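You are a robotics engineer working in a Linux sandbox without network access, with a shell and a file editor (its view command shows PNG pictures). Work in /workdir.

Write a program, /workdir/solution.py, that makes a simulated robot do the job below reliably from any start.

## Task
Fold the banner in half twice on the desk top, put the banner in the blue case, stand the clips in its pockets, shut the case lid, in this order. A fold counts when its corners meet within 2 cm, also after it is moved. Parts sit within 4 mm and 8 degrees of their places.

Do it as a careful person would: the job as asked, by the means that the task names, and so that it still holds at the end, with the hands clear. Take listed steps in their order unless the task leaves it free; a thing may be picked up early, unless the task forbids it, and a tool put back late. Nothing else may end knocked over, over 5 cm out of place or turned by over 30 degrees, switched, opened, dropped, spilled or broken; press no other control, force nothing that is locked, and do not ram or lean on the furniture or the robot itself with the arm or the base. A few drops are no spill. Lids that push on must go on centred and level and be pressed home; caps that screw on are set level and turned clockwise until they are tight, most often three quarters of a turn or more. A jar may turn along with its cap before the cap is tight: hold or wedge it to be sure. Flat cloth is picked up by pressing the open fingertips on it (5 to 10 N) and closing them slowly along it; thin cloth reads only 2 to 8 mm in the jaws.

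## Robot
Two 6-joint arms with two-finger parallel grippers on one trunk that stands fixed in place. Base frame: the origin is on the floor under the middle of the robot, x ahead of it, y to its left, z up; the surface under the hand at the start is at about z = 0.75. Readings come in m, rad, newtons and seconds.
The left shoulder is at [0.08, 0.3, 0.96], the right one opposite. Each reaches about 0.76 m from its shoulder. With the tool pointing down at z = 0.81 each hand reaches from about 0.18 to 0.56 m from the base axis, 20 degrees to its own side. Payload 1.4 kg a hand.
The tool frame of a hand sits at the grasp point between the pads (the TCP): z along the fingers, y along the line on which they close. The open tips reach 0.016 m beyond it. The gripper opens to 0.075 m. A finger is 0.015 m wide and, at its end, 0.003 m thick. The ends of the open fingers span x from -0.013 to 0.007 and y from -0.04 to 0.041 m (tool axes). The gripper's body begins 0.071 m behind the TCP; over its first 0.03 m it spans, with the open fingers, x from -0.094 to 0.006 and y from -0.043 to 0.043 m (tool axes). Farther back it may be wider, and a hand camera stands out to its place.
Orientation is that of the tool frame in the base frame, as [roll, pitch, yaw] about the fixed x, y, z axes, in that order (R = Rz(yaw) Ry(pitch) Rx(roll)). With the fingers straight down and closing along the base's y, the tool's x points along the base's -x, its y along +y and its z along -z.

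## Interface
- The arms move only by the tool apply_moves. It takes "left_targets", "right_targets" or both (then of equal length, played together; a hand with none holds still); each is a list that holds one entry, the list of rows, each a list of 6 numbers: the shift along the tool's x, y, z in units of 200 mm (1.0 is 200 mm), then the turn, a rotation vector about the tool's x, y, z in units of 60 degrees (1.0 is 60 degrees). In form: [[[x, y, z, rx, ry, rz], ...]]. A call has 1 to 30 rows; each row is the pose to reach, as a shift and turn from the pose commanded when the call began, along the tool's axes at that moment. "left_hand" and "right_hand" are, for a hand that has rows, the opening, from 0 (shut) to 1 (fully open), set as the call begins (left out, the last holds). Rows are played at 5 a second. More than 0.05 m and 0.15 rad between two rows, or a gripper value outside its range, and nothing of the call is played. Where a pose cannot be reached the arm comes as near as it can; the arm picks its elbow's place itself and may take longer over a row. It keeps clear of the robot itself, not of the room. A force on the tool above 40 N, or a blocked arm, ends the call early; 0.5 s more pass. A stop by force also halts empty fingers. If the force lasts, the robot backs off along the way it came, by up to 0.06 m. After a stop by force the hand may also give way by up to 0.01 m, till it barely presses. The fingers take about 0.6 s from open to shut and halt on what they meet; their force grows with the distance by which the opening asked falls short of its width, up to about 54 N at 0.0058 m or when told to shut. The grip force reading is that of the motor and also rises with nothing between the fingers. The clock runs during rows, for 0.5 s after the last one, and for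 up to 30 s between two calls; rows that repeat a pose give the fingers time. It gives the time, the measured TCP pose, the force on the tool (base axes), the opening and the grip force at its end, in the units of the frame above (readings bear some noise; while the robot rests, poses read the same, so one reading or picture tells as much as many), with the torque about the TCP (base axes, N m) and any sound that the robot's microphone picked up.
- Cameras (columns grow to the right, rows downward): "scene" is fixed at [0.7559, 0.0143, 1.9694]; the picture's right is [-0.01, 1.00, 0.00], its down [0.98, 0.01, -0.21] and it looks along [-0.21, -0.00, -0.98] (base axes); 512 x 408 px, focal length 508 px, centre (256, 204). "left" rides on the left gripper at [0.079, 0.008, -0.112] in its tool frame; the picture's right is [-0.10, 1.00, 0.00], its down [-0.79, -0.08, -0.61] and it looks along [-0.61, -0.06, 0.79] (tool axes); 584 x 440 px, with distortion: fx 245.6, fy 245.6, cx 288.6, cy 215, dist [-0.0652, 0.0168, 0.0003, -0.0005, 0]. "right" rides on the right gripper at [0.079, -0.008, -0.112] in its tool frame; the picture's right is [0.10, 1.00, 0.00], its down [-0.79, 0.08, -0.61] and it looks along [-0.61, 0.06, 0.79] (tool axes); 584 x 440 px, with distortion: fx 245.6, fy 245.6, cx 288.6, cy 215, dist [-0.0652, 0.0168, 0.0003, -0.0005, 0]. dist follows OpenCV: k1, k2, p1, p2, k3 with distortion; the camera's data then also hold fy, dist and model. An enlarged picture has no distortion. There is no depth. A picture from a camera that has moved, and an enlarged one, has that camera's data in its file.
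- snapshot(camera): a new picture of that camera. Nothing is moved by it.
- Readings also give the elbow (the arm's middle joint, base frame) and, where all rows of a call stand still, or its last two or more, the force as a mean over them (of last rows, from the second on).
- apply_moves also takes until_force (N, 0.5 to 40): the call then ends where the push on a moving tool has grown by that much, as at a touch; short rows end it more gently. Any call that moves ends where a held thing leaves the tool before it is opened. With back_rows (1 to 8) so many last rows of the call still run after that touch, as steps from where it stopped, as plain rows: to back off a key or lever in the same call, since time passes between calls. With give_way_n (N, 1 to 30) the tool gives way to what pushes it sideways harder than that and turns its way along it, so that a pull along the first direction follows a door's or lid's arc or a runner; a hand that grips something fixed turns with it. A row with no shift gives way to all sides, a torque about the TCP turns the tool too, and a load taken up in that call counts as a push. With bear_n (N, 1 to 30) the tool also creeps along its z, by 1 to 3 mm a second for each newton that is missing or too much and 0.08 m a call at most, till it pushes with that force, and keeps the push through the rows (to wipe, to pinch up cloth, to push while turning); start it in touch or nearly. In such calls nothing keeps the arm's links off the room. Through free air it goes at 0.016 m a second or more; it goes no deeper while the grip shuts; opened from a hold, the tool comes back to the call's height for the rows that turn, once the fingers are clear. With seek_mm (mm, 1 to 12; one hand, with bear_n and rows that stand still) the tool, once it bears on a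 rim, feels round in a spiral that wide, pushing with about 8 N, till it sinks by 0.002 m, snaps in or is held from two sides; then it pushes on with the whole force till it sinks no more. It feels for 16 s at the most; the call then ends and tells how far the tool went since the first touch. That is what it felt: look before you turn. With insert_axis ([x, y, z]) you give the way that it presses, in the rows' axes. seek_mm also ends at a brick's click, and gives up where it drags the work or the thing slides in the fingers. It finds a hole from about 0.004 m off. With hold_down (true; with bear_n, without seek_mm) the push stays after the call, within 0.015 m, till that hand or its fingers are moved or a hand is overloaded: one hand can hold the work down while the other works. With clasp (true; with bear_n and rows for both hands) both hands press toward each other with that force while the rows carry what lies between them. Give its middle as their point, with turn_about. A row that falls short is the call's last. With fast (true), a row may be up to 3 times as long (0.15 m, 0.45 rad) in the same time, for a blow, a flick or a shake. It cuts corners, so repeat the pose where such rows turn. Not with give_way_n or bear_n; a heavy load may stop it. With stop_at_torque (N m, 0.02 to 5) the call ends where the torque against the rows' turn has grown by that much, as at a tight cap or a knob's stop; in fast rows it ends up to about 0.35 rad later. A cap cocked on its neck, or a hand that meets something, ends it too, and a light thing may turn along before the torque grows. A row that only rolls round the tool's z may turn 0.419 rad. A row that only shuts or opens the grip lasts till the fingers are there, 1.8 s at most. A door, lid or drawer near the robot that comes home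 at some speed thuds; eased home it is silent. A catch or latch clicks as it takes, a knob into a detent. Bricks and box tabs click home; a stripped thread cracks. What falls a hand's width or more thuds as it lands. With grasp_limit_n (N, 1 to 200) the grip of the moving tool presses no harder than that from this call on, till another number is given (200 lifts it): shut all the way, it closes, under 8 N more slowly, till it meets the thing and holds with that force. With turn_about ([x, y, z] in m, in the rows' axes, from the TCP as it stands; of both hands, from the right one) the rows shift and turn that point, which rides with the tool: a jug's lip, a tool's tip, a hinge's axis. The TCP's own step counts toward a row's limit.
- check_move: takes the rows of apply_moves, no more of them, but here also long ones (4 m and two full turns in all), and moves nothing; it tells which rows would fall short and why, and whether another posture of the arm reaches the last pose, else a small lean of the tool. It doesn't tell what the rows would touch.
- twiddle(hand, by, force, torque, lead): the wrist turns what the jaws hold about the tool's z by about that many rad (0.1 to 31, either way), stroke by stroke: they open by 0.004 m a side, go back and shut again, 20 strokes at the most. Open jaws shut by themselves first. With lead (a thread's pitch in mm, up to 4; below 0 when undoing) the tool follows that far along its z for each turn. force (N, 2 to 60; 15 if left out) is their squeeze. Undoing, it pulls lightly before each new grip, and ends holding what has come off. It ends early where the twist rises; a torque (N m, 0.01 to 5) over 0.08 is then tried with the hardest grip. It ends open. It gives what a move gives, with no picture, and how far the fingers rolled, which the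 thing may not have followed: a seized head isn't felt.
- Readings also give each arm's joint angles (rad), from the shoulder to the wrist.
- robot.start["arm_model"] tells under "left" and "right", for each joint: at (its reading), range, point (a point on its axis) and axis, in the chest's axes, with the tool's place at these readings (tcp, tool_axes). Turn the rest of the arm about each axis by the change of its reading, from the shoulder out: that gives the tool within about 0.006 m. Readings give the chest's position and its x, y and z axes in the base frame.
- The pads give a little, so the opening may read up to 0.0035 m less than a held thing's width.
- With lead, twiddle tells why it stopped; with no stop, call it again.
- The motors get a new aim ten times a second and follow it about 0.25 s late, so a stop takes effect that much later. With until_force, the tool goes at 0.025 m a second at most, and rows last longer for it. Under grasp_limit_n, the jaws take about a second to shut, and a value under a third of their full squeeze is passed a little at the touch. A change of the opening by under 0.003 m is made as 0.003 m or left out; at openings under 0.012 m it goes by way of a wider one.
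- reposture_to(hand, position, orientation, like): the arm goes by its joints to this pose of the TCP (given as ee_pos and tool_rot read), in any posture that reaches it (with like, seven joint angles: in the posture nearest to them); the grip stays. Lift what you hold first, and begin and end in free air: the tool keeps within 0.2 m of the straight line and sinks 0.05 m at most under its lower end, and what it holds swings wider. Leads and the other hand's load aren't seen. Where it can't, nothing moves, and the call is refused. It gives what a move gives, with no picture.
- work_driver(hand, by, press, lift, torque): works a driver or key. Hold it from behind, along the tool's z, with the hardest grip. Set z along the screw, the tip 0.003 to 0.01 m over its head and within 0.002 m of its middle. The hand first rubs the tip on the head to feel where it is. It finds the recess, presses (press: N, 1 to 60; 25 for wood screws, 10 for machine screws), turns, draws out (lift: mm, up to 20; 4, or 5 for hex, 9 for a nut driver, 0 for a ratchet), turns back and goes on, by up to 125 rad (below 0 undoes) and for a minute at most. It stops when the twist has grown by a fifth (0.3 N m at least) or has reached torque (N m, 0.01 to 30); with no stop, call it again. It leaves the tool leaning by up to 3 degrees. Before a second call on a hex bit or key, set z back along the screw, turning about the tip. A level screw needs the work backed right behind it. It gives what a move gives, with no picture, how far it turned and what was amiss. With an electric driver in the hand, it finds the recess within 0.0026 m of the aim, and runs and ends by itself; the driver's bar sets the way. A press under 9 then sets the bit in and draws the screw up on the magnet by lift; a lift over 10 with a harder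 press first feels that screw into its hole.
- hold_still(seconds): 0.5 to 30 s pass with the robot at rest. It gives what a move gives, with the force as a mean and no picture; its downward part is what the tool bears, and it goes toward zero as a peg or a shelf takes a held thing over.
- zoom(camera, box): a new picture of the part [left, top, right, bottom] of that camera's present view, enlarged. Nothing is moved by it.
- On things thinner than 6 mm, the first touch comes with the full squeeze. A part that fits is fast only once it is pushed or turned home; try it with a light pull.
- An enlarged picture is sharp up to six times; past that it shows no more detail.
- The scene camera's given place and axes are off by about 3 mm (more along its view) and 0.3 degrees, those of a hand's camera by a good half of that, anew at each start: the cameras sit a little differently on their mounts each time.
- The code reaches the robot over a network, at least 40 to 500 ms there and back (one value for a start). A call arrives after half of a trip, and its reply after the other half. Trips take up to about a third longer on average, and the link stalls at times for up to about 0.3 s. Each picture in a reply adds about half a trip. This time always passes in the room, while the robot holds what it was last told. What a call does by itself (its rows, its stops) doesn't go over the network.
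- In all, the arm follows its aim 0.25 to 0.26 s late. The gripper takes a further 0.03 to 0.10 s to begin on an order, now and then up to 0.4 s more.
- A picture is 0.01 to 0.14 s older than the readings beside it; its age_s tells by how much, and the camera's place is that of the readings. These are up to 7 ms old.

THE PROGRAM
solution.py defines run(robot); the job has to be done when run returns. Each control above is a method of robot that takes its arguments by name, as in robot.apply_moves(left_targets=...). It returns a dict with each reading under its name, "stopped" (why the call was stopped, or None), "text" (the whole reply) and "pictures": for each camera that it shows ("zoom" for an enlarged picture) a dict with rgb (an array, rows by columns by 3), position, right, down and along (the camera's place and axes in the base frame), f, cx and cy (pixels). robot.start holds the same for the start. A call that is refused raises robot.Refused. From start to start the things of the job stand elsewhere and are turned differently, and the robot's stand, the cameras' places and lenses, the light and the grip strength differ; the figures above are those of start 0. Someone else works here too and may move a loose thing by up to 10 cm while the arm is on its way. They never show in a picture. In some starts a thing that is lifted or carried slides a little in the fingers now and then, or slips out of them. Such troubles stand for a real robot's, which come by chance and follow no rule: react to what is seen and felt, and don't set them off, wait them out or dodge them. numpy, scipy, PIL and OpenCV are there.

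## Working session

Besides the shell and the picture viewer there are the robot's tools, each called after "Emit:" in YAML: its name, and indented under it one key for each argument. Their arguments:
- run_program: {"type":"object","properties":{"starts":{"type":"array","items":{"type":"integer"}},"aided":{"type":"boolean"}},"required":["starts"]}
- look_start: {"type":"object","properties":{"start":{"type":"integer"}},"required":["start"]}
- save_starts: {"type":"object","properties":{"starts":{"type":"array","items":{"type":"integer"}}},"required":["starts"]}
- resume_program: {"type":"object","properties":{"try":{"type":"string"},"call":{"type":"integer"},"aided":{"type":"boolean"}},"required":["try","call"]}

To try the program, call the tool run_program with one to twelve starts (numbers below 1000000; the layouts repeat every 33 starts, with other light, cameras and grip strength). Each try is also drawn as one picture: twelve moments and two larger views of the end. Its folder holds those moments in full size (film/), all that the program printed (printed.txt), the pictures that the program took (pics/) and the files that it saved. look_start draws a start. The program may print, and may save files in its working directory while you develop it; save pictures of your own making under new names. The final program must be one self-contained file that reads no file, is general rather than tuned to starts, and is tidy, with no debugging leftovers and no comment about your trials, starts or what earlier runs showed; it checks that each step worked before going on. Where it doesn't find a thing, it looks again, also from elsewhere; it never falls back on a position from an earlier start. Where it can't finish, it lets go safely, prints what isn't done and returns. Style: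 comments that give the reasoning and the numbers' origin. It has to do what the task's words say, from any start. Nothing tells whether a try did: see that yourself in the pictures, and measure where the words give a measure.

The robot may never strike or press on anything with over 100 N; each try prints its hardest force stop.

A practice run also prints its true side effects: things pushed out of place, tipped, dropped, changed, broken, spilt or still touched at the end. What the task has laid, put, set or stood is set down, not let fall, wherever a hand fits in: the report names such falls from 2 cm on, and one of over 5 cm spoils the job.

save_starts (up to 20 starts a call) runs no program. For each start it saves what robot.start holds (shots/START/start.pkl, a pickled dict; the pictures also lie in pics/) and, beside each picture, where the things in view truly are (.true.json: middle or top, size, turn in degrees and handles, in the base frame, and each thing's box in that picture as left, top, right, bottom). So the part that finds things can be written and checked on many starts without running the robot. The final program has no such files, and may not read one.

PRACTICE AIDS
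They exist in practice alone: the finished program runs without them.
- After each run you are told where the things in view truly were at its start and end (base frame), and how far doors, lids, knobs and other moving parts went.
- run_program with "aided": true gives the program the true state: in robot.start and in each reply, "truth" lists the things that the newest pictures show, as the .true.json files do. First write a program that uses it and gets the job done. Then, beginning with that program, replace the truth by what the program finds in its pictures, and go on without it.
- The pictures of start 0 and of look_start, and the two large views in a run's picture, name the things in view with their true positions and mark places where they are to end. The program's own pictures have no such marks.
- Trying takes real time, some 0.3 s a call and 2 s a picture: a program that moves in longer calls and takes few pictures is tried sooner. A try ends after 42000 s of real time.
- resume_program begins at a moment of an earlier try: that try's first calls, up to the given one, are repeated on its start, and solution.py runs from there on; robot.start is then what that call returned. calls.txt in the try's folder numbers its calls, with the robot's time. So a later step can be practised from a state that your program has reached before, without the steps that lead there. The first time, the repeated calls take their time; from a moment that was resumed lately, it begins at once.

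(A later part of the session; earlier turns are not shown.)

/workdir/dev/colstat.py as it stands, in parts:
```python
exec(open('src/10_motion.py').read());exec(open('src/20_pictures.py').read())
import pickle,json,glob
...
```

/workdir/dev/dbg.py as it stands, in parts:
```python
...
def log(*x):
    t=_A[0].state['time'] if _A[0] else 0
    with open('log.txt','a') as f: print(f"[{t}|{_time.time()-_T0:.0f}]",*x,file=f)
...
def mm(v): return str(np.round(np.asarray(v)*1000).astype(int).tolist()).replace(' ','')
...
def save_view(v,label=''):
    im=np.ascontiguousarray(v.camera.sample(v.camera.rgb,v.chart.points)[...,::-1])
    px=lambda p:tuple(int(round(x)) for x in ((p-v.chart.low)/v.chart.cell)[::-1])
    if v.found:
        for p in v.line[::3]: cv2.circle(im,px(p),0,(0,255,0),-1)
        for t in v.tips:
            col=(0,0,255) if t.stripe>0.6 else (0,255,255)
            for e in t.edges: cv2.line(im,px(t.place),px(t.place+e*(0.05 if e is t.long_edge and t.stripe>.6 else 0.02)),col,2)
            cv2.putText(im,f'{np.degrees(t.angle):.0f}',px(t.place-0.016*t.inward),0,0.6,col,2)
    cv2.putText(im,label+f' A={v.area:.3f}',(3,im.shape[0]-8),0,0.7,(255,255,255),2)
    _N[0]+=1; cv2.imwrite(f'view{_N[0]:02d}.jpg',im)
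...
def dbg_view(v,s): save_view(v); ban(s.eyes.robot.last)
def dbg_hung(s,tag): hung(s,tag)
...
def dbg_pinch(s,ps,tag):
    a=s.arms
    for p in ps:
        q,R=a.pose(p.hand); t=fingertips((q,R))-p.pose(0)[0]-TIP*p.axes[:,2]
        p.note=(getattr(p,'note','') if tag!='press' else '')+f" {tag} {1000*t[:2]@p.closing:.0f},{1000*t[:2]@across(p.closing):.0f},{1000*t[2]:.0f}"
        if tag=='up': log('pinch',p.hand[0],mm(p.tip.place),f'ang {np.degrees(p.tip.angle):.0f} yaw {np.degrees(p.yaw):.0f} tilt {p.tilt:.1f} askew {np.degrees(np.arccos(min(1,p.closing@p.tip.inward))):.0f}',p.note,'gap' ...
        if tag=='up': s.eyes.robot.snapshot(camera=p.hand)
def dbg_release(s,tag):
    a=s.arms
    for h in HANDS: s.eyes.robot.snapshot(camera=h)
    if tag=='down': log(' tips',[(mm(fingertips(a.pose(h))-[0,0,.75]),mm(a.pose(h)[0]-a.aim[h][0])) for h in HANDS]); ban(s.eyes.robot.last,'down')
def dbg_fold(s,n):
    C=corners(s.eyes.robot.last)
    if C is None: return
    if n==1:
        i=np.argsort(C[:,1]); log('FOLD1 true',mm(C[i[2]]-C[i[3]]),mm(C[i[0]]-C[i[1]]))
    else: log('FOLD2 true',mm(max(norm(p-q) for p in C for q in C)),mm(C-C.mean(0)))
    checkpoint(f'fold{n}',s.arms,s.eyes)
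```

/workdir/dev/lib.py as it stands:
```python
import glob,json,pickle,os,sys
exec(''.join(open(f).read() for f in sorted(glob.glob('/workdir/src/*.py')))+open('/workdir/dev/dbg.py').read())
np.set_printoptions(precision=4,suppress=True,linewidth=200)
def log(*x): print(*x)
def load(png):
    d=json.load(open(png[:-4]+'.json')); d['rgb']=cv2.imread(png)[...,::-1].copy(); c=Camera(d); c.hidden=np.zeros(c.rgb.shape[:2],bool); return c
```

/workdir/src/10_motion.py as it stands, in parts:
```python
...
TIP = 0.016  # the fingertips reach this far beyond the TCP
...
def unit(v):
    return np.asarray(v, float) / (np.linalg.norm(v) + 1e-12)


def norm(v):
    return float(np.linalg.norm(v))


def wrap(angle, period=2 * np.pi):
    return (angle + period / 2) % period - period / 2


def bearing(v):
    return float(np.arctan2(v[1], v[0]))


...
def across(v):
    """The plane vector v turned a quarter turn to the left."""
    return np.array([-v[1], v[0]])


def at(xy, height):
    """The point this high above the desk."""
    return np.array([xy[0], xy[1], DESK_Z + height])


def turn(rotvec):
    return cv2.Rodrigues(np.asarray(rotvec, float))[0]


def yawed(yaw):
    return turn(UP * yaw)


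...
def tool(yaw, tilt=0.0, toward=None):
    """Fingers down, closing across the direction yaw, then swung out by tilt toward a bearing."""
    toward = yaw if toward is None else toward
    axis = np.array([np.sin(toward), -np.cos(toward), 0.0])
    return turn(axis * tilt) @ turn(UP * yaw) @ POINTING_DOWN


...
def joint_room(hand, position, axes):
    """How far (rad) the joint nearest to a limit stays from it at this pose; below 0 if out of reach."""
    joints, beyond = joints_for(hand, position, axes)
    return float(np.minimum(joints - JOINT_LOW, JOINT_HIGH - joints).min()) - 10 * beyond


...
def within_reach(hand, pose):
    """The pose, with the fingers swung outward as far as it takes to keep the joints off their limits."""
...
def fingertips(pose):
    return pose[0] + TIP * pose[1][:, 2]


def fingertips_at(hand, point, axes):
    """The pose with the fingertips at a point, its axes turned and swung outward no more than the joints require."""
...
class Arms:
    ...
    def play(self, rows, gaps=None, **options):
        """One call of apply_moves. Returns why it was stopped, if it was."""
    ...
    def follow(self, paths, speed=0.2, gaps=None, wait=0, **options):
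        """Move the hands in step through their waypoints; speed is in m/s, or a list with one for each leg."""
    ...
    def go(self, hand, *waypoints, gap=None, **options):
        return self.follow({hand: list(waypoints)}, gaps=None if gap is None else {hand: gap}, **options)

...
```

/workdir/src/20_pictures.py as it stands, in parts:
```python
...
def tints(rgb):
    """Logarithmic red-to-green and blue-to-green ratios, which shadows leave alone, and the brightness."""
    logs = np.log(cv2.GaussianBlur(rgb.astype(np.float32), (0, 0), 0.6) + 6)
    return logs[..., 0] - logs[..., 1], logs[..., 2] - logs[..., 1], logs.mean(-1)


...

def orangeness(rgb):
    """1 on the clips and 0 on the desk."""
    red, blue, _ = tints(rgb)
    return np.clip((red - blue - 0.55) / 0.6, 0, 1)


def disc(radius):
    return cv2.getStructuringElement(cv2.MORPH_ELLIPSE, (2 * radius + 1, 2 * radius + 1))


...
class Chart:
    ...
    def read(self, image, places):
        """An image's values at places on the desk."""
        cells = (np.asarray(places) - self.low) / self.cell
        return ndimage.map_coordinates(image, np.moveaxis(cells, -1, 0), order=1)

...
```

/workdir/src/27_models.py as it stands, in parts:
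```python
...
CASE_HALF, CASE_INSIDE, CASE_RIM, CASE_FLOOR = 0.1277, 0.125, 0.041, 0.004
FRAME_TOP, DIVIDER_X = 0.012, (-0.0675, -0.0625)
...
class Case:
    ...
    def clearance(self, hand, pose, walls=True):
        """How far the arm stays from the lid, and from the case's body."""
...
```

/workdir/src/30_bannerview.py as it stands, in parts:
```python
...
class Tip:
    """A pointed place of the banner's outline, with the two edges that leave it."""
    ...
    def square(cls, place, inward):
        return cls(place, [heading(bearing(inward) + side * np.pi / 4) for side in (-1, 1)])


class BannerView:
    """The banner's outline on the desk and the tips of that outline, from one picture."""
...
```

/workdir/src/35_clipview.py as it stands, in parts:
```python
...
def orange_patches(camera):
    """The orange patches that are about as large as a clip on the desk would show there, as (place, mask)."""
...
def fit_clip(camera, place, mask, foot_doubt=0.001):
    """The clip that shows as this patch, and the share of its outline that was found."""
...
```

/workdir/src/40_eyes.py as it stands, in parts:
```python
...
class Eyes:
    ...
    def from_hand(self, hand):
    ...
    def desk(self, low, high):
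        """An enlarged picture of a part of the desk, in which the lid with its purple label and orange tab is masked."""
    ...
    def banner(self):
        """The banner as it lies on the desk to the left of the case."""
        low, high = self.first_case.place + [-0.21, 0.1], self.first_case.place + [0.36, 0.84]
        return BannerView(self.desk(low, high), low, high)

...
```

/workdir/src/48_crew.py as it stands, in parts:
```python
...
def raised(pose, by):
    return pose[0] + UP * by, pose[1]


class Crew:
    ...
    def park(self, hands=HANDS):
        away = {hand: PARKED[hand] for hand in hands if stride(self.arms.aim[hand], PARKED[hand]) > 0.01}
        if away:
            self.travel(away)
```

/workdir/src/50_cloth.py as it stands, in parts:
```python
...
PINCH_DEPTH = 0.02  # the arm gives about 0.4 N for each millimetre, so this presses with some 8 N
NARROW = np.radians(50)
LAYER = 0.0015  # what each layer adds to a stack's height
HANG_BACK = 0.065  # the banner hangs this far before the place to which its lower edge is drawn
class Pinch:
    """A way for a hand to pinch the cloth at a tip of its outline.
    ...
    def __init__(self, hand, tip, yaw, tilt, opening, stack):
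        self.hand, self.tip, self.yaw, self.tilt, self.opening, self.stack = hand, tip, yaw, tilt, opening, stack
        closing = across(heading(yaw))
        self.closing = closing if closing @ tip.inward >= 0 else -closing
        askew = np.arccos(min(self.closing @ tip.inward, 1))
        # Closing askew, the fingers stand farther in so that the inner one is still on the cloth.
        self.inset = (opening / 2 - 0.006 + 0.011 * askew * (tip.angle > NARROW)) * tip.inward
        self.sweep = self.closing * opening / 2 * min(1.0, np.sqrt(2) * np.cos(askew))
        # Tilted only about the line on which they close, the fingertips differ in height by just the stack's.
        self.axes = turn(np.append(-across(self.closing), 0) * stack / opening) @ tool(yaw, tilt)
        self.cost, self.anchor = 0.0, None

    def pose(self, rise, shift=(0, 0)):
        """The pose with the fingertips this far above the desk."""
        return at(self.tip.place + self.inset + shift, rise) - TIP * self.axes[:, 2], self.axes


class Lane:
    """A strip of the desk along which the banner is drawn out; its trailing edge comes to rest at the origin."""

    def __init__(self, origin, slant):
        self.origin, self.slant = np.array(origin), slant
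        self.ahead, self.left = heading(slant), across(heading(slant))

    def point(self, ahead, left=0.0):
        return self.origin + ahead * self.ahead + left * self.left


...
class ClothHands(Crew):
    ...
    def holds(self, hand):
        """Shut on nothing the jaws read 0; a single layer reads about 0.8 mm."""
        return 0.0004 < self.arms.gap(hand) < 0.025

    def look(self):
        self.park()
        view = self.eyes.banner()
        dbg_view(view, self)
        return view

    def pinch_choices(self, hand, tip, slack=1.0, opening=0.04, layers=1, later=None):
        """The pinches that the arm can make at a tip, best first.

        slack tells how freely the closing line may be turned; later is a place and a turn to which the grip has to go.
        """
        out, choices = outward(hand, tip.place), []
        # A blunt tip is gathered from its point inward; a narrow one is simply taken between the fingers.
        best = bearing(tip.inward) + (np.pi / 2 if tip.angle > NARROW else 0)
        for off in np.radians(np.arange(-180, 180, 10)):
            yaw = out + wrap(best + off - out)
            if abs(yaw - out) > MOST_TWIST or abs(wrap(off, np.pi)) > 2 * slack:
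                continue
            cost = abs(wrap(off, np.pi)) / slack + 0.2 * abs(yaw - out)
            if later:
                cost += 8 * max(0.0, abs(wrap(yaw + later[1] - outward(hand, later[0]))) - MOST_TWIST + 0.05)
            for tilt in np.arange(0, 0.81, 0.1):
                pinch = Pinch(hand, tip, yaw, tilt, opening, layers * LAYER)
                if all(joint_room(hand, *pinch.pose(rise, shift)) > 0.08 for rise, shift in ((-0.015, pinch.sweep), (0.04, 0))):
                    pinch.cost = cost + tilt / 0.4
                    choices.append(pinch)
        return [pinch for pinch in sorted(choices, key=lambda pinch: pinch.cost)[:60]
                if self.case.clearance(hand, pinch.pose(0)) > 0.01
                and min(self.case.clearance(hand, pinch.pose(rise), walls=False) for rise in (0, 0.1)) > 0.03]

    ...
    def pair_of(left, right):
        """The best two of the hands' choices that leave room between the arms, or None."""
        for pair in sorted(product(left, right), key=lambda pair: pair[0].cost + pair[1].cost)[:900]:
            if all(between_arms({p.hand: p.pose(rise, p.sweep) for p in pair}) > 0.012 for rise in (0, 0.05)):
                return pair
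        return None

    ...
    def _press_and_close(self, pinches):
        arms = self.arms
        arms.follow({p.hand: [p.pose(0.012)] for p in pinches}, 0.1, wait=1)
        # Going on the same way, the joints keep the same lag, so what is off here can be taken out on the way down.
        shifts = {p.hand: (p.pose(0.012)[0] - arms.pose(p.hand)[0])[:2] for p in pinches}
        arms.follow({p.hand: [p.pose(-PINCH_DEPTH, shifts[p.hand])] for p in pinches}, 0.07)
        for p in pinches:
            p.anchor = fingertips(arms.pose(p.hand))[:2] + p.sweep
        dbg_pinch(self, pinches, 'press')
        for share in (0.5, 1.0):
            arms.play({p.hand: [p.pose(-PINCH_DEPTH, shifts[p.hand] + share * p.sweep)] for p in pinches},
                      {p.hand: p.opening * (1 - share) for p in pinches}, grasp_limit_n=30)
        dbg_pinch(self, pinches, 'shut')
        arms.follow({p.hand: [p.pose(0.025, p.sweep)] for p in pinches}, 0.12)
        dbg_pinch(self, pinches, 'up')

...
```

```bash
cd /workdir && cp -r src old/src_0700 && python3 - <<'P'
import re
p='src/50_cloth.py'; s=open(p).read()
s=s.replace("LAYER = 0.0015  #","LAYER = 0.002  #")
old=s[s.index("        # Tilted only about the line on which they close"):s.index("class Lane:")]
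new='''        self.cost, self.anchor = 0.0, None

    def pose(self, rise, shift=(0, 0), shut=0.0):
        """The pose with the fingertips this far above the desk, once the fingers have shut by that share."""
        # The inner fingertip stands higher by the stack, so that the outer one stays on the desk under all layers.
        lean = self.stack / max(self.opening * (1 - shut), 0.02)
        axes = turn(np.append(-across(self.closing), 0) * lean) @ tool(self.yaw, self.tilt)
        return at(self.tip.place + self.inset + shift + shut * self.sweep, rise) - TIP * axes[:, 2], axes


'''
s=s.replace(old,new)
s=s.replace("if all(joint_room(hand, *pinch.pose(rise, shift)) > 0.08 for rise, shift in ((-0.015, pinch.sweep), (0.04, 0))):",
 "if min(joint_room(hand, *pinch.pose(-0.015, shut=1)), joint_room(hand, *pinch.pose(0.04))) > 0.08:")
s=s.replace("{p.hand: p.pose(rise, p.sweep) for p in pair}","{p.hand: p.pose(rise, shut=1) for p in pair}")
s=s.replace('''        for share in (0.5, 1.0):
            arms.play({p.hand: [p.pose(-PINCH_DEPTH, shifts[p.hand] + share * p.sweep)] for p in pinches},''',
'''        steps = max(2, round(max(p.opening for p in pinches) / 0.02))
        for share in np.arange(1, steps + 1) / steps:
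            arms.play({p.hand: [p.pose(-PINCH_DEPTH, shifts[p.hand], share)] for p in pinches},''')
s=s.replace("arms.follow({p.hand: [p.pose(0.025, p.sweep)] for p in pinches}, 0.12)","arms.follow({p.hand: [p.pose(0.025, shut=1)] for p in pinches}, 0.12)")
open(p,'w').write(s)
p='dev/dbg.py'; s=open(p).read()
s=s.replace("t=fingertips((q,R))-p.pose(0)[0]-TIP*p.axes[:,2]","t=fingertips((q,R))-fingertips(p.pose(0))")
s=s.replace('''            col=(0,0,255) if t.stripe>0.6 else (0,255,255)
            for e in t.edges: cv2.line(im,px(t.place),px(t.place+e*(0.05 if e is t.long_edge and t.stripe>.6 else 0.02)),col,2)''','''            col=(0,255,255)
            for e in t.edges: cv2.line(im,px(t.place),px(t.place+e*0.02),col,1)''')
open(p,'w').write(s)
P
grep -n "\.axes" src/5*.py src/60*.py | head -20
cat > src/65_stow.py <<'E'
# ---------------------------------------------------------------------------------------------
# Putting the banner in the case
# ---------------------------------------------------------------------------------------------

BAY_X = (DIVIDER_X[1] + CASE_INSIDE) / 2  # the middle of the banner's part of the case


class Stower(Folder):
    """Takes the packet by the side on which its layers lie loose, and draws it over the case's wall."""

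    def stow(self):
        arms, case = self.arms, self.case
        view = self.look()
        box = cv2.boxPoints(cv2.minAreaRect(view.line.astype(np.float32))).astype(float)
        box = box[np.argsort(box[:, 1])]
        side, length = box[:2].mean(0), norm(box[2:].mean(0) - box[:2].mean(0))
        inward = unit(box[2:].mean(0) - side)
        tip = Tip.square(side - 0.003 * inward, inward)
        slant = bearing(inward) - np.pi / 2
        # Fingers swung outward keep the wrist away from the lid.
        pinches = [Pinch("right", tip, slant, tilt, 0.07, 4 * LAYER) for tilt in np.arange(0.2, 0.8, 0.1)]
        pinch = next((p for p in pinches if joint_room("right", *p.pose(-0.015, shut=1)) > 0.08), None)
        log('STOW', mm(side), mm(length), round(slant, 2), pinch and pinch.tilt, pinch and mm(case.clearance("right", pinch.pose(0))))
        if pinch is None or not self.pinch([pinch]):
            return False
        dbg_hung(self, 'lifted')
        behind = length - (pinch.anchor - side) @ inward
        rest = length / 2 - behind

        def station(y, height, lean=0.2):
            axes = yawed(case.yaw) @ turn([lean, 0, 0]) @ tool(0, 0.25)
            return fingertips_at("right", case.point([BAY_X, y, height]), axes)

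        start = case.local(at(pinch.anchor, 0))[1]
        if self.variant:
            path = [station(max(start - 0.02, 0.2), 0.1), station(max(start - 0.02, 0.17), behind + 0.07, 0), station(0.115, behind + 0.06, 0),
                    station(0.105, behind + 0.01, 0), station(0.06, behind - 0.03), station(rest + 0.02, 0.05)]
        else:
            path = [station(max(start - 0.04, 0.19), 0.08), station(0.14, 0.095), station(0.08, 0.09), station(0.02, 0.065), station(rest - 0.01, 0.055)]
        for part in (path[:3], path[3:]):
            if arms.go("right", *part, speed=0.1, wait=1) or not self.holds("right"):
                return False
            dbg_hung(self, 'over'); self.eyes.from_hand("right")
        arms.go("right", station(rest, CASE_FLOOR + 0.012), speed=0.05)
        dbg_release(self, 'down')
        arms.play({"right": [station(rest - 0.012 * step, CASE_FLOOR + 0.014, 0.1) for step in (1, 2)]}, {"right": 0.06})
        arms.go("right", within_reach("right", raised(arms.aim["right"], 0.08)), speed=0.1)
        dbg_release(self, 'open')
        self.park()
        return self.stowed()

    def stowed(self):
        """Whether the banner lies within the walls and clear of the pockets."""
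        eyes = self.eyes
        eyes.refit_case()
        low, high = self.case.place - 0.2, self.case.place + [0.2, 0.3]
        view = BannerView(eyes.desk(low, high), low, high, 0.015)
        dbg_view(view, self)
        if not view.found:
            return False
        local = self.case.local(np.column_stack([view.line, np.zeros(len(view.line))]))
        log('STOWED x', mm([local[:, 0].min(), local[:, 0].max()]), 'y', mm([local[:, 1].min(), local[:, 1].max()]))
        dbg_fold(self, 3)
        return local[:, 0].min() > DIVIDER_X[0] - 0.003 and np.abs(local[:, :2]).max() < CASE_HALF
E
```

```text
src/50_cloth.py:51:        self.axes, self.span, self.drop = axes, span, drop
src/50_cloth.py:55:                                    yawed(lane.slant) @ self.axes[hand]) for hand in HANDS}
src/50_cloth.py:208:                axes = yawed(way.slant) @ turn(turn_between(before, grasp.axes[hand]) * turned) @ before
src/60_fold.py:24:        log('grasp', {h: (round(np.degrees(yaw_of(best.axes[h]))), round(float(np.arccos(-best.axes[h][2, 2])), 2)) for h in HANDS}, mm(most), 'span', mm(span), 'drop', mm(drop))
src/60_fold.py:70:            return {hand: fingertips_at(hand, at(places[hand], height), yawed(slant) @ grasp.axes[hand]) for hand in HANDS}
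```

```bash
cd /workdir && python3 - <<'P'
p='src/20_pictures.py'; s=open(p).read()
old=s[s.index("def orangeness"):s.index("def disc")]
new='''def orangeness(rgb):
    """1 on the clips and 0 on the desk, whose red tints were measured as over 0.4 and under 0.19; 0 on the banner."""
    red, blue, _ = tints(rgb)
    return np.clip((red - 0.14) / 0.3, 0, 1) * np.clip((0.05 - blue) / 0.25, 0, 1)


'''
s=s.replace(old,new); open(p,'w').write(s)
P
cat > /tmp/t.py <<'E'
exec(open('/workdir/dev/lib.py').read())
import glob
# all scene/zoom pictures with truth
bad=0;n=0
for k in range(33):
    c=load(f'/workdir/shots/{k}/pics/000_scene.png'); T=json.load(open(f'/workdir/shots/{k}/pics/000_scene.true.json'))['things']
    cl=[np.array(t['centre'][:2]) for t in T if 'clip' in t['name']]
    ps=orange_patches(c); o=orangeness(c.rgb)
    miss=[q.round(2).tolist() for q in cl if not any(norm(p-q)<0.025 for p,_ in ps)]
    extra=[p.round(2).tolist() for p,_ in ps if not any(norm(p-q)<0.025 for q in cl)]
    print(k,len(cl),'miss',miss,'extra',extra)
E
python3 /tmp/t.py; ls runs/016_start15/pics | head -30
```

```text
0 4 miss [[0.43, 0.32]] extra [[0.6, -0.42]]
1 4 miss [] extra [[0.58, -0.42]]
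2 4 miss [] extra [[0.64, -0.48]]
3 4 miss [] extra [[0.97, -0.08], [0.92, -0.14], [0.71, -0.29]]
4 4 miss [] extra [[0.72, -0.5]]
5 4 miss [] extra [[0.87, -0.52]]
6 4 miss [] extra [[0.58, -0.39]]
7 4 miss [] extra [[0.7, -0.56]]
8 4 miss [] extra [[0.74, -0.42]]
9 4 miss [] extra [[0.74, -0.41]]
10 4 miss [] extra [[0.71, -0.38]]
11 4 miss [] extra [[0.61, -0.36]]
12 4 miss [[0.42, 0.35]] extra [[0.62, -0.38]]
13 4 miss [] extra [[0.74, -0.13]]
14 4 miss [] extra [[0.76, -0.46]]
15 4 miss [] extra [[0.71, -0.38], [0.95, 0.69]]
16 4 miss [] extra [[0.67, -0.58], [0.95, -0.36], [0.91, 0.26], [0.91, 0.39]]
17 4 miss [] extra [[0.72, -0.59]]
18 4 miss [[0.39, 0.32]] extra []
19 4 miss [] extra [[0.74, -0.47]]
20 4 miss [] extra [[0.81, -0.23]]
21 4 miss [] extra [[0.7, -0.46]]
22 4 miss [] extra [[0.47, -1.08], [0.66, -0.38]]
23 4 miss [] extra [[0.61, -0.38], [0.89, 0.32]]
24 4 miss [] extra [[0.58, -0.28]]
25 4 miss [] extra [[0.66, -0.35]]
26 4 miss [] extra [[0.43, -1.08], [-0.8, -0.88], [0.74, -0.36]]
27 4 miss [] extra [[0.71, -0.4], [0.95, 0.38]]
28 4 miss [] extra [[0.55, -0.38]]
29 4 miss [] extra [[0.88, -0.54]]
30 4 miss [] extra [[0.77, -0.45]]
31 4 miss [] extra [[0.44, -1.19], [0.63, -0.47]]
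32 4 miss [] extra [[0.72, -0.35]]
000_left.json
000_left.png
000_right.json
000_right.png
000_scene.json
000_scene.png
002_scene.json
002_scene.png
003_zoom.json
003_zoom.png
004_zoom.json
004_zoom.png
006_right.json
006_right.png
009_right.json
009_right.png
011_right.json
011_right.png
015_left.json
015_left.png
018_left.json
018_left.png
020_left.json
020_left.png
023_zoom.json
023_zoom.png
024_zoom.json
024_zoom.png
026_left.json
026_left.png
```

```bash
cd /workdir && cat > /tmp/t.py <<'E'
exec(open('/workdir/dev/lib.py').read())
import glob
for R in sorted(glob.glob('/workdir/runs/016_*')):
    k=int(R.split('start')[1]); T=json.load(open(f'/workdir/shots/{k}/pics/000_scene.true.json'))['things']
    cl=[t for t in T if 'clip' in t['name']]
    c=load(R+'/pics/024_zoom.png') if os.path.exists(R+'/pics/024_zoom.png') else None
    if c is None: print(k,'no'); continue
    out=[]
    for p,m in orange_patches(c):
        if p[1]<-0.05 or p[0]>0.85: continue
        clip,f=fit_clip(c,p,m); t=min(cl,key=lambda t:norm(clip.place-t['centre'][:2]))
        out.append((mm(clip.place-t['centre'][:2]),round(np.degrees(wrap(clip.yaw-np.radians(t['yaw']),np.pi))),round(f,2)))
    print(k,out)
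# hand pictures
for R in sorted(glob.glob('/workdir/runs/016_*')):
    for f in sorted(glob.glob(R+'/pics/02[5-9]_left.png'))[:1]:
        c=load(f); r,b,_=tints(c.rgb); o=orangeness(c.rgb)
        print(f[-30:],'desk',np.median(r).round(2),np.median(b).round(2),'o90',np.percentile(o,80).round(2),'clip',np.median(r[o>0.5]).round(2),np.percentile(r[o>0.5],20).round(2),[(p.round(3),round(fit_clip(c,p,m,0.02)[1],2)) for p,m in orange_patches(c)][:4])
E
python3 /tmp/t.py
```

```text
0 [('[3,-1]', 2, np.float64(0.99)), ('[3,-1]', 0, np.float64(1.0)), ('[4,-2]', 0, np.float64(1.0)), ('[3,-1]', 3, np.float64(0.96))]
13 [('[-7,2]', -6, np.float64(0.77)), ('[-8,0]', -2, np.float64(0.98)), ('[-7,0]', 1, np.float64(0.98)), ('[-8,1]', -5, np.float64(0.94))]
15 [('[-2,4]', 2, np.float64(0.86)), ('[-2,4]', -1, np.float64(1.0)), ('[-3,4]', 0, np.float64(0.98)), ('[-2,6]', 2, np.float64(0.97))]
17 [('[5,1]', -2, np.float64(0.95)), ('[4,1]', 1, np.float64(0.93)), ('[5,1]', -1, np.float64(1.0)), ('[5,1]', 0, np.float64(1.0))]
2 [('[0,-5]', 1, np.float64(1.0)), ('[1,-6]', 0, np.float64(0.97)), ('[1,-5]', 0, np.float64(0.91)), ('[1,-6]', 1, np.float64(0.96))]
22 [('[-3,-2]', 0, np.float64(0.95)), ('[-3,-2]', 0, np.float64(0.96)), ('[-2,-2]', 0, np.float64(0.96)), ('[-4,-1]', -2, np.float64(0.95))]
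25 [('[2,4]', -2, np.float64(1.0)), ('[2,3]', 0, np.float64(0.9)), ('[1,4]', -1, np.float64(0.99)), ('[2,4]', 2, np.float64(0.95))]
27 no
30 no
4 [('[3,-4]', -1, np.float64(0.99)), ('[3,-4]', 1, np.float64(0.99)), ('[4,-3]', 4, np.float64(0.92)), ('[4,-3]', 6, np.float64(0.87))]
7 [('[-1,4]', -2, np.float64(0.97)), ('[0,2]', -1, np.float64(1.0)), ('[0,3]', 1, np.float64(0.99)), ('[1,5]', 4, np.float64(0.9))]
8 no
s/016_start0/pics/026_left.png desk 0.11 -0.23 o90 0.0 clip 0.42 0.3 [(array([0.599, 0.319]), np.float64(1.0)), (array([0.505, 0.491]), np.float64(0.97))]
/016_start13/pics/026_left.png desk 0.04 -0.08 o90 0.0 clip 0.54 0.47 [(array([0.419, 0.67 ]), np.float64(1.0)), (array([0.42 , 0.591]), np.float64(1.0)), (array([0.453, 0.513]), np.float64(0.43))]
/016_start15/pics/026_left.png desk 0.07 -0.1 o90 0.0 clip 0.61 0.54 [(array([0.532, 0.515]), np.float64(1.0)), (array([0.353, 0.509]), np.float64(0.99))]
/016_start17/pics/026_left.png desk 0.08 -0.18 o90 0.0 clip 0.59 0.5 [(array([0.512, 0.179]), np.float64(0.98)), (array([0.361, 0.294]), np.float64(0.99)), (array([0.555, 0.292]), np.float64(0.81))]
/016_start22/pics/026_left.png desk 0.12 -0.18 o90 0.0 clip 0.6 0.49 [(array([0.509, 0.437]), np.float64(0.94)), (array([0.545, 0.379]), np.float64(0.97))]
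/016_start25/pics/026_left.png desk 0.17 -0.3 o90 0.16 clip 0.61 0.35 [(array([0.497, 0.335]), np.float64(0.98)), (array([0.518, 0.462]), np.float64(0.96))]
/016_start27/pics/026_left.png desk 0.12 -0.2 o90 0.06 clip 0.61 0.52 [(array([0.492, 0.563]), np.float64(0.94)), (array([0.567, 0.589]), np.float64(0.97)), (array([0.485, 0.48 ]), np.float64(0.99))]
/016_start30/pics/026_left.png desk 0.09 -0.12 o90 0.0 clip 0.6 0.53 [(array([0.549, 0.335]), np.float64(0.93)), (array([0.56 , 0.444]), np.float64(0.94)), (array([0.616, 0.364]), np.float64(0.98))]
s/016_start4/pics/026_left.png desk 0.07 -0.19 o90 0.0 clip 0.57 0.48 [(array([0.38 , 0.264]), np.float64(1.0)), (array([0.453, 0.206]), np.float64(0.99)), (array([0.547, 0.085]), np.float64(0.97)), (array([0.412, 0.127]), np.float64(0.75))]
s/016_start7/pics/026_left.png desk 0.11 -0.12 o90 0.0 clip 0.6 0.52 [(array([0.299, 0.319]), np.float64(1.0)), (array([0.3  , 0.396]), np.float64(1.0)), (array([0.424, 0.393]), np.float64(0.97))]
s/016_start8/pics/025_left.png desk 0.09 -0.18 o90 0.0 clip 0.58 0.54 [(array([0.578, 0.228]), np.float64(1.0)), (array([0.583, 0.304]), np.float64(0.99)), (array([4.63 , 1.337]), np.float64(0.06)), (array([5.548, 1.523]), np.float64(0.0))]
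```

```bash
cd /workdir && grep -n -B3 -A6 "off \[-12.9" runs/013_start0/log.txt | cut -c1-260; grep -n -B3 -A4 "off \[ -9.4" runs/013_start14/log.txt | cut -c1-260; grep -hE "STOP" runs/013_*/log.txt | cut -c1-200 | head -20; awk '$0 ~ /12[5-9]\./' runs/013_start0/calls.txt | cut -c1-200 | head
```

```text
31-[111.2|323] gap 0.0242
32-[116.3|339] put l [0.312 0.034] off [-5.9  0.1 -3.4] [-0.8, -0.3, 4.5]
33-[126.0|361] sight r [-3. 12.] 58 foot 0.5 0.78
34:[129.4|369] pick r [0.309 0.046] yaw 58 tilt 0 twist 3.1 off [-12.9  -5.9 -12.9]
35-[131.2|374] gap 0.0295
36-[135.3|389] aim seat [ 1.6  0.  33.4] [-0.1  0.1  0.1] 0.09 case [3.4 0.5 0.4] [0.2 0.2 0. ] 0.93 off [-17.4   0.3  26.5] [-2.   4.5  0. ]
37-[141.7|414] aim seat [ 2.  -0.9 34.8] [-0.2  0.1  0.1] 0.18 case [ 3.2 -0.3  0. ] [-0.   0.2 -0.1] 0.92 off [ 5.3  1.4 20.8] [-0.4 -1.3 -0.8]
38-[147.8|438] aim seat [ 0.9 -0.9 34.1] [-0.2  0.   0.1] 0.07 case [ 3.3  0.1 -0.1] [ 0.2  0.2 -0.1] 0.96 off [-6.8 -0.7  6.1] [-1.3  2.3  0.2]
39-[155.6|471] aim seat [ 0.9 -0.9 34.1] [-0.2  0.   0.1] 0.0 case [3.7 0.5 1.3] [0.2 0.  0.1] 0.86 off [-6.9 -4.9 -7.2] [-2.5  1.8  0.2]
40-[155.6|471] high -7.2 [0.6, -1.1, 17.9]
46-[140.9|419] gap 0.0244
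47-[145.9|437] put l [0.31 0.03] off [-4.   0.4  0.6] [-0.5, -1.5, 6.5]
48-[154.5|457] sight r [-9. 16.] 58 foot -2.9 0.96
49:[157.1|463] pick r [0.301 0.046] yaw 58 tilt 0 twist 3.1 off [ -9.4  -0.5 -13.8]
50-[158.7|467] gap 0.0246
51-[161.0|477] aim seat [ 1.2  0.5 28.9] [-0.1 -0.2 -0.1] 0.12 case [ 2.5 -3.8 -0.5] [0.1 0.1 0. ] 0.98 off [-19.5 -12.8  36.5] [-2.8  4.7 -0.9]
52-[165.8|501] aim seat [ 5.4  0.1 29.1] [-0.3 -0.5  1.3] 0.11 case [-0.4 -5.8  0.3] [-0.2  1.   0.1] 0.97 off [-18.6 -12.3  24.1] [-1.8  3.6 -1.9]
53-[167.2|512] STOP apply_moves stopped in row 1 (right hand): the force on the tool passed its limit at 41 N (the readings are from after the stop); the commanded pose is now the measured one
[157.8|486] STOP apply_moves stopped in row 3 (right hand): the held thing left the tool; the commanded pose is now the measured one
[328.6|1047] STOP apply_moves stopped in row 10 (right hand): the held thing left the tool; the commanded pose is now the measured one
[167.2|512] STOP apply_moves stopped in row 1 (right hand): the force on the tool passed its limit at 41 N (the readings are from after the stop); the commanded pose is now the measured one
[171.1|531] STOP apply_moves stopped in row 1 (right hand): the force on the tool passed its limit at 41 N (the readings are from after the stop); the commanded pose is now the measured one
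[213.7|698] STOP apply_moves stopped in row 12 (right hand): the held thing left the tool; the commanded pose is now the measured one
[268.1|838] STOP apply_moves stopped in row 1 (right hand): the force on the tool passed its limit at 42 N (the readings are from after the stop); the commanded pose is now the measured one
[34.5|103] STOP apply_moves stopped in row 9 (right hand): the held thing left the tool; the commanded pose is now the measured one
[51.8|144] STOP apply_moves stopped in row 2 (right hand): the force on the tool passed its limit at 44 N (the readings are from after the stop); the commanded pose is now the measured one
[43.1|209] STOP apply_moves stopped in row 3 (right hand): the force on the tool passed its limit at 40 N (the readings are from after the stop); the commanded pose is now the measured one
71 126.0 s apply_moves
72 126.3 s snapshot
73 128.0 s apply_moves
74 129.4 s apply_moves
```

```bash
cd /workdir && for R in runs/013_*; do if grep -q "lid press" $R/log.txt; then echo "== $R"; grep -E "tab|arc|lid press|lid'" $R/log.txt | cut -c1-250 | head -14; fi; done | head -70; grep -rhoiE "[^.]*(click|thud)[^.]*" runs/013_*/log.txt runs/013_*/calls.txt | sort | uniq -c | sort -rn | head -5 | cut -c1-250
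```

```text
== runs/013_start0
[328.6|1036] tab r [ 0.631 -0.315  1.054] err [-1  2 -8] [0 1 0] F [0.2, 0.7, 6.5] gap 0.0598 
[332.2|1047] arc r [ 0.507 -0.325  1.05 ] err [0 0 0] [0 0 0] F [0.4, -0.2, -0.6] gap 0.0381 stopped in row 10 (right hand): the held thing left the tool; the commanded pose is now th
[332.2|1049] [('banner case', None, None), ('case lid', 89.5, [0.566, -0.315, 0.929]), ('blue case', None, [0.435, -0.314, 0.772])]
[336.2|1056] arc r [ 0.349 -0.316  0.968] err [0 0 2] [0 0 0] F [2.7, 1.0, 1.9] gap 0.0 
[336.2|1058] [('banner case', None, None), ('case lid', 89.5, [0.566, -0.315, 0.929]), ('blue case', None, [0.435, -0.314, 0.772])]
[340.0|1066] arc r [ 0.293 -0.316  0.819] err [-4  0 -1] [0 1 0] F [-3.6, -1.4, 1.9] gap 0.0 
[340.0|1067] [('banner case', None, None), ('case lid', 89.5, [0.566, -0.315, 0.929]), ('blue case', None, [0.435, -0.314, 0.772])]
[346.9|1081] lid press -0.01 [-2.1  0.7 10.7] [-0.4, -1.4, 2.6]  []
[348.2|1084] lid press 0.0 [-3.6  0.9  0.7] [-0.2, -0.8, 2.2]  []
[349.4|1086] lid press 0.01 [-3.2  1.4 -9.3] [0.2, -1.0, 2.2]  []
[350.7|1089] lid press 0.02 [ -4.1   1.  -21.2] [-0.3, -0.5, 2.8]  []
[351.9|1092] lid press 0.03 [ -4.    0.9 -31.6] [0.2, -0.9, 3.0]  []
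[353.2|1095] lid press 0.04 [ -2.7   1.3 -34.5] [0.4, -0.1, 9.2]  []
[354.4|1100] lid press 0.05 [ -2.9   1.2 -35.2] [-3.2, 0.3, 16.1]  []
== runs/013_start14
[213.7|684] tab r [ 0.627 -0.321  1.053] err [ 9  1 -9] [ 0 -1  0] F [-4.9, 0.8, 2.8] gap 0.0596 
[217.9|698] arc r [ 0.465 -0.325  1.043] err [0 0 0] [0 0 0] F [0.3, 0.8, -0.2] gap 0.0322 stopped in row 12 (right hand): the held thing left the tool; the commanded pose is now th
[217.9|699] [('banner case', None, None), ('case lid', 82.6, [0.55, -0.316, 0.928]), ('blue case', None, [0.436, -0.315, 0.772])]
[221.0|706] arc r [ 0.335 -0.32   0.969] err [ 0 -1  3] [0 0 0] F [4.4, 0.6, 0.9] gap 0.0 
[221.0|707] [('banner case', None, None), ('case lid', 82.6, [0.55, -0.316, 0.928]), ('blue case', None, [0.436, -0.315, 0.772])]
[224.2|714] arc r [ 0.281 -0.317  0.818] err [-2  1 -1] [0 0 0] F [-0.8, 0.4, 2.7] gap 0.0 
[224.2|715] [('banner case', None, None), ('case lid', 82.6, [0.55, -0.316, 0.928]), ('blue case', None, [0.436, -0.315, 0.772])]
[229.8|727] lid press -0.01 [-2.1  1.  10.5] [1.0, -0.4, 1.8]  []
[230.7|729] lid press 0.0 [-3.3  1.2  0.7] [-0.1, -0.7, 1.7]  []
[231.7|731] lid press 0.01 [-2.5  1.  -9.3] [-0.4, -0.2, 1.9]  []
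[232.7|733] lid press 0.02 [ -3.9   0.9 -19.9] [0.7, -0.1, 2.1]  []
[233.7|735] lid press 0.03 [ -2.4   0.1 -30.1] [0.8, 0.7, 2.5]  []
[234.7|739] lid press 0.04 [ -2.2  -1.4 -37. ] [-0.2, -1.3, 7.3]  []
[235.7|743] lid press 0.05 [ -2.1  -1.2 -38.3] [-1.0, -1.1, 14.5]  []
== runs/013_start22
[266.0|867] tab r [ 0.681 -0.214  1.058] err [ 0 -1 -3] [0 0 0] F [-9.7, -0.4, -1.2] gap 0.0601 
[269.0|878] arc r [ 0.532 -0.212  1.058] err [6 1 1] [ 0 -1  1] F [2.2, -0.1, 8.1] gap 0.0601 
[269.0|880] [('banner case', None, None), ('case lid', 74.4, [0.583, -0.215, 0.925]), ('blue case', None, [0.487, -0.215, 0.772])]
[272.3|891] arc r [ 0.383 -0.214  0.954] err [-16   0 -12] [0 4 0] F [-0.6, 0.0, 1.7] gap 0.0601 
[272.3|893] [('banner case', None, None), ('case lid', 35.0, [0.509, -0.215, 0.873]), ('blue case', None, [0.487, -0.215, 0.772])]
[275.6|904] arc r [ 0.334 -0.215  0.811] err [-14   0  -8] [0 3 0] F [-4.4, 0.3, 6.7] gap 0.0601 
[275.6|906] [('banner case', None, None), ('case lid', 1.7, [0.484, -0.215, 0.801]), ('blue case', None, [0.487, -0.215, 0.772])]
[282.3|924] lid press -0.01 [-16.4  -3.2   7.5] [0.4, 1.3, 9.6]  []
[283.4|928] lid press 0.0 [-17.1  -3.5   0.3] [1.1, 1.4, 14.8]  []
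== runs/013_start24
[31.5|80] tab r [ 0.593 -0.162  1.062] err [ 2 -1  0] [1 0 0] F [4.0, 0.6, 1.8] gap 0.0599 
[34.5|93] arc r [ 0.438 -0.16   1.058] err [4 1 1] [ 0 -1  0] F [5.3, 2.9, 2.6] gap 0.06 
[34.5|94] [('banner case', None, None), ('case lid', 70.6, [0.473, -0.165, 0.922]), ('blue case', None, [0.385, -0.165, 0.772])]
[38.0|103] arc r [ 0.334 -0.163  0.996] err [0 0 0] [0 0 0] F [0.3, -0.1, 1.2] gap 0.0374 stopped in row 9 (right hand): the held thing left the tool; the commanded pose is now the
[38.0|105] [('banner case', None, None), ('case lid', 2.6, [0.383, -0.165, 0.803]), ('blue case', None, [0.385, -0.165, 0.772])]
[41.3|111] arc r [ 0.254 -0.163  0.82 ] err [-2 -1  0] [-1  0  0] F [-1.0, 0.2, 2.3] gap 0.0 
[41.3|113] [('banner case', None, None), ('case lid', -0.0, [0.383, -0.165, 0.797]), ('blue case', None, [0.385, -0.165, 0.772])]
[46.8|126] lid press -0.01 [-0.9 -1.2  9. ] [0.0, 0.9, 1.9]  []
[47.8|128] lid press 0.0 [-2.6 -2.1  1.1] [-0.4, 0.5, 5.3]  []
[48.8|132] lid press 0.01 [-2.7 -2.1  0.8] [-0.8, -0.1, 13.2]  []
[49.8|135] lid press 0.02 [-2.7 -2.2  0.6] [-2.8, -3.2, 22.0]  []
[50.8|138] lid press 0.03 [-3.7 -2.5 -1.4] [-0.5, -2.4, 28.8]  []
[51.8|141] lid press 0.04 [-6.  -3.3 -3. ] [-1.7, -3.1, 36.1]  []
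[52.9|144] lid press 0.05 [-2.9 -1.2  1. ] [0.1, -1.2, 2.0]  []
== runs/013_start4
[30.4|76] tab r [ 0.681 -0.462  1.06 ] err [ 1  1 -1] [0 0 0] F [-5.2, 1.3, 0.5] gap 0.0599 
[33.4|87] arc r [ 0.526 -0.464  1.056] err [ 1 -1 -1] [0 0 0] F [6.8, -2.2, 4.4] gap 0.0599 
[33.4|88] [('banner case', None, None), ('case lid', 71.0, [0.574, -0.465, 0.922]), ('blue case', None, [0.485, -0.465, 0.772])]
[36.5|98] arc r [ 0.4   -0.464  0.968] err [ 1 -1  2] [-1  0  0] F [4.7, -0.6, 0.9] gap 0.0599 
[36.5|99] [('banner case', None, None), ('case lid', 38.0, [0.512, -0.465, 0.879]), ('blue case', None, [0.485, -0.465, 0.772])]
[39.6|109] arc r [ 0.344 -0.464  0.817] err [-3  0 -2] [0 1 0] F [-6.6, 2.6, 0.3] gap 0.0599 
[39.6|110] [('banner case', None, None), ('case lid', 2.9, [0.483, -0.465, 0.804]), ('blue case', None, [0.485, -0.465, 0.772])]
[45.4|124] lid press -0.01 [-0.6  2.6 10.4] [-0.5, -0.2, 2.2]  []
[46.4|127] lid press 0.0 [-0.9  2.4  7.6] [-1.0, 0.5, 6.4]  []
[47.4|130] lid press 0.01 [-0.7  2.3 -0.9] [0.4, 0.7, 8.6]  []
[50.5|139] [{'name': 'case lid', 'centre': [0.483, -0.465, 0.797], 'handles': [[0.347, -0.465, 0.797]], 'moves': 'turns', 'axis': [0.0, 1.0, 0.0], 'pivot': [0.616, -0.465, 0.796], 'now': -0.0, 'shut_open': [0.0, 105.0]}]
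```

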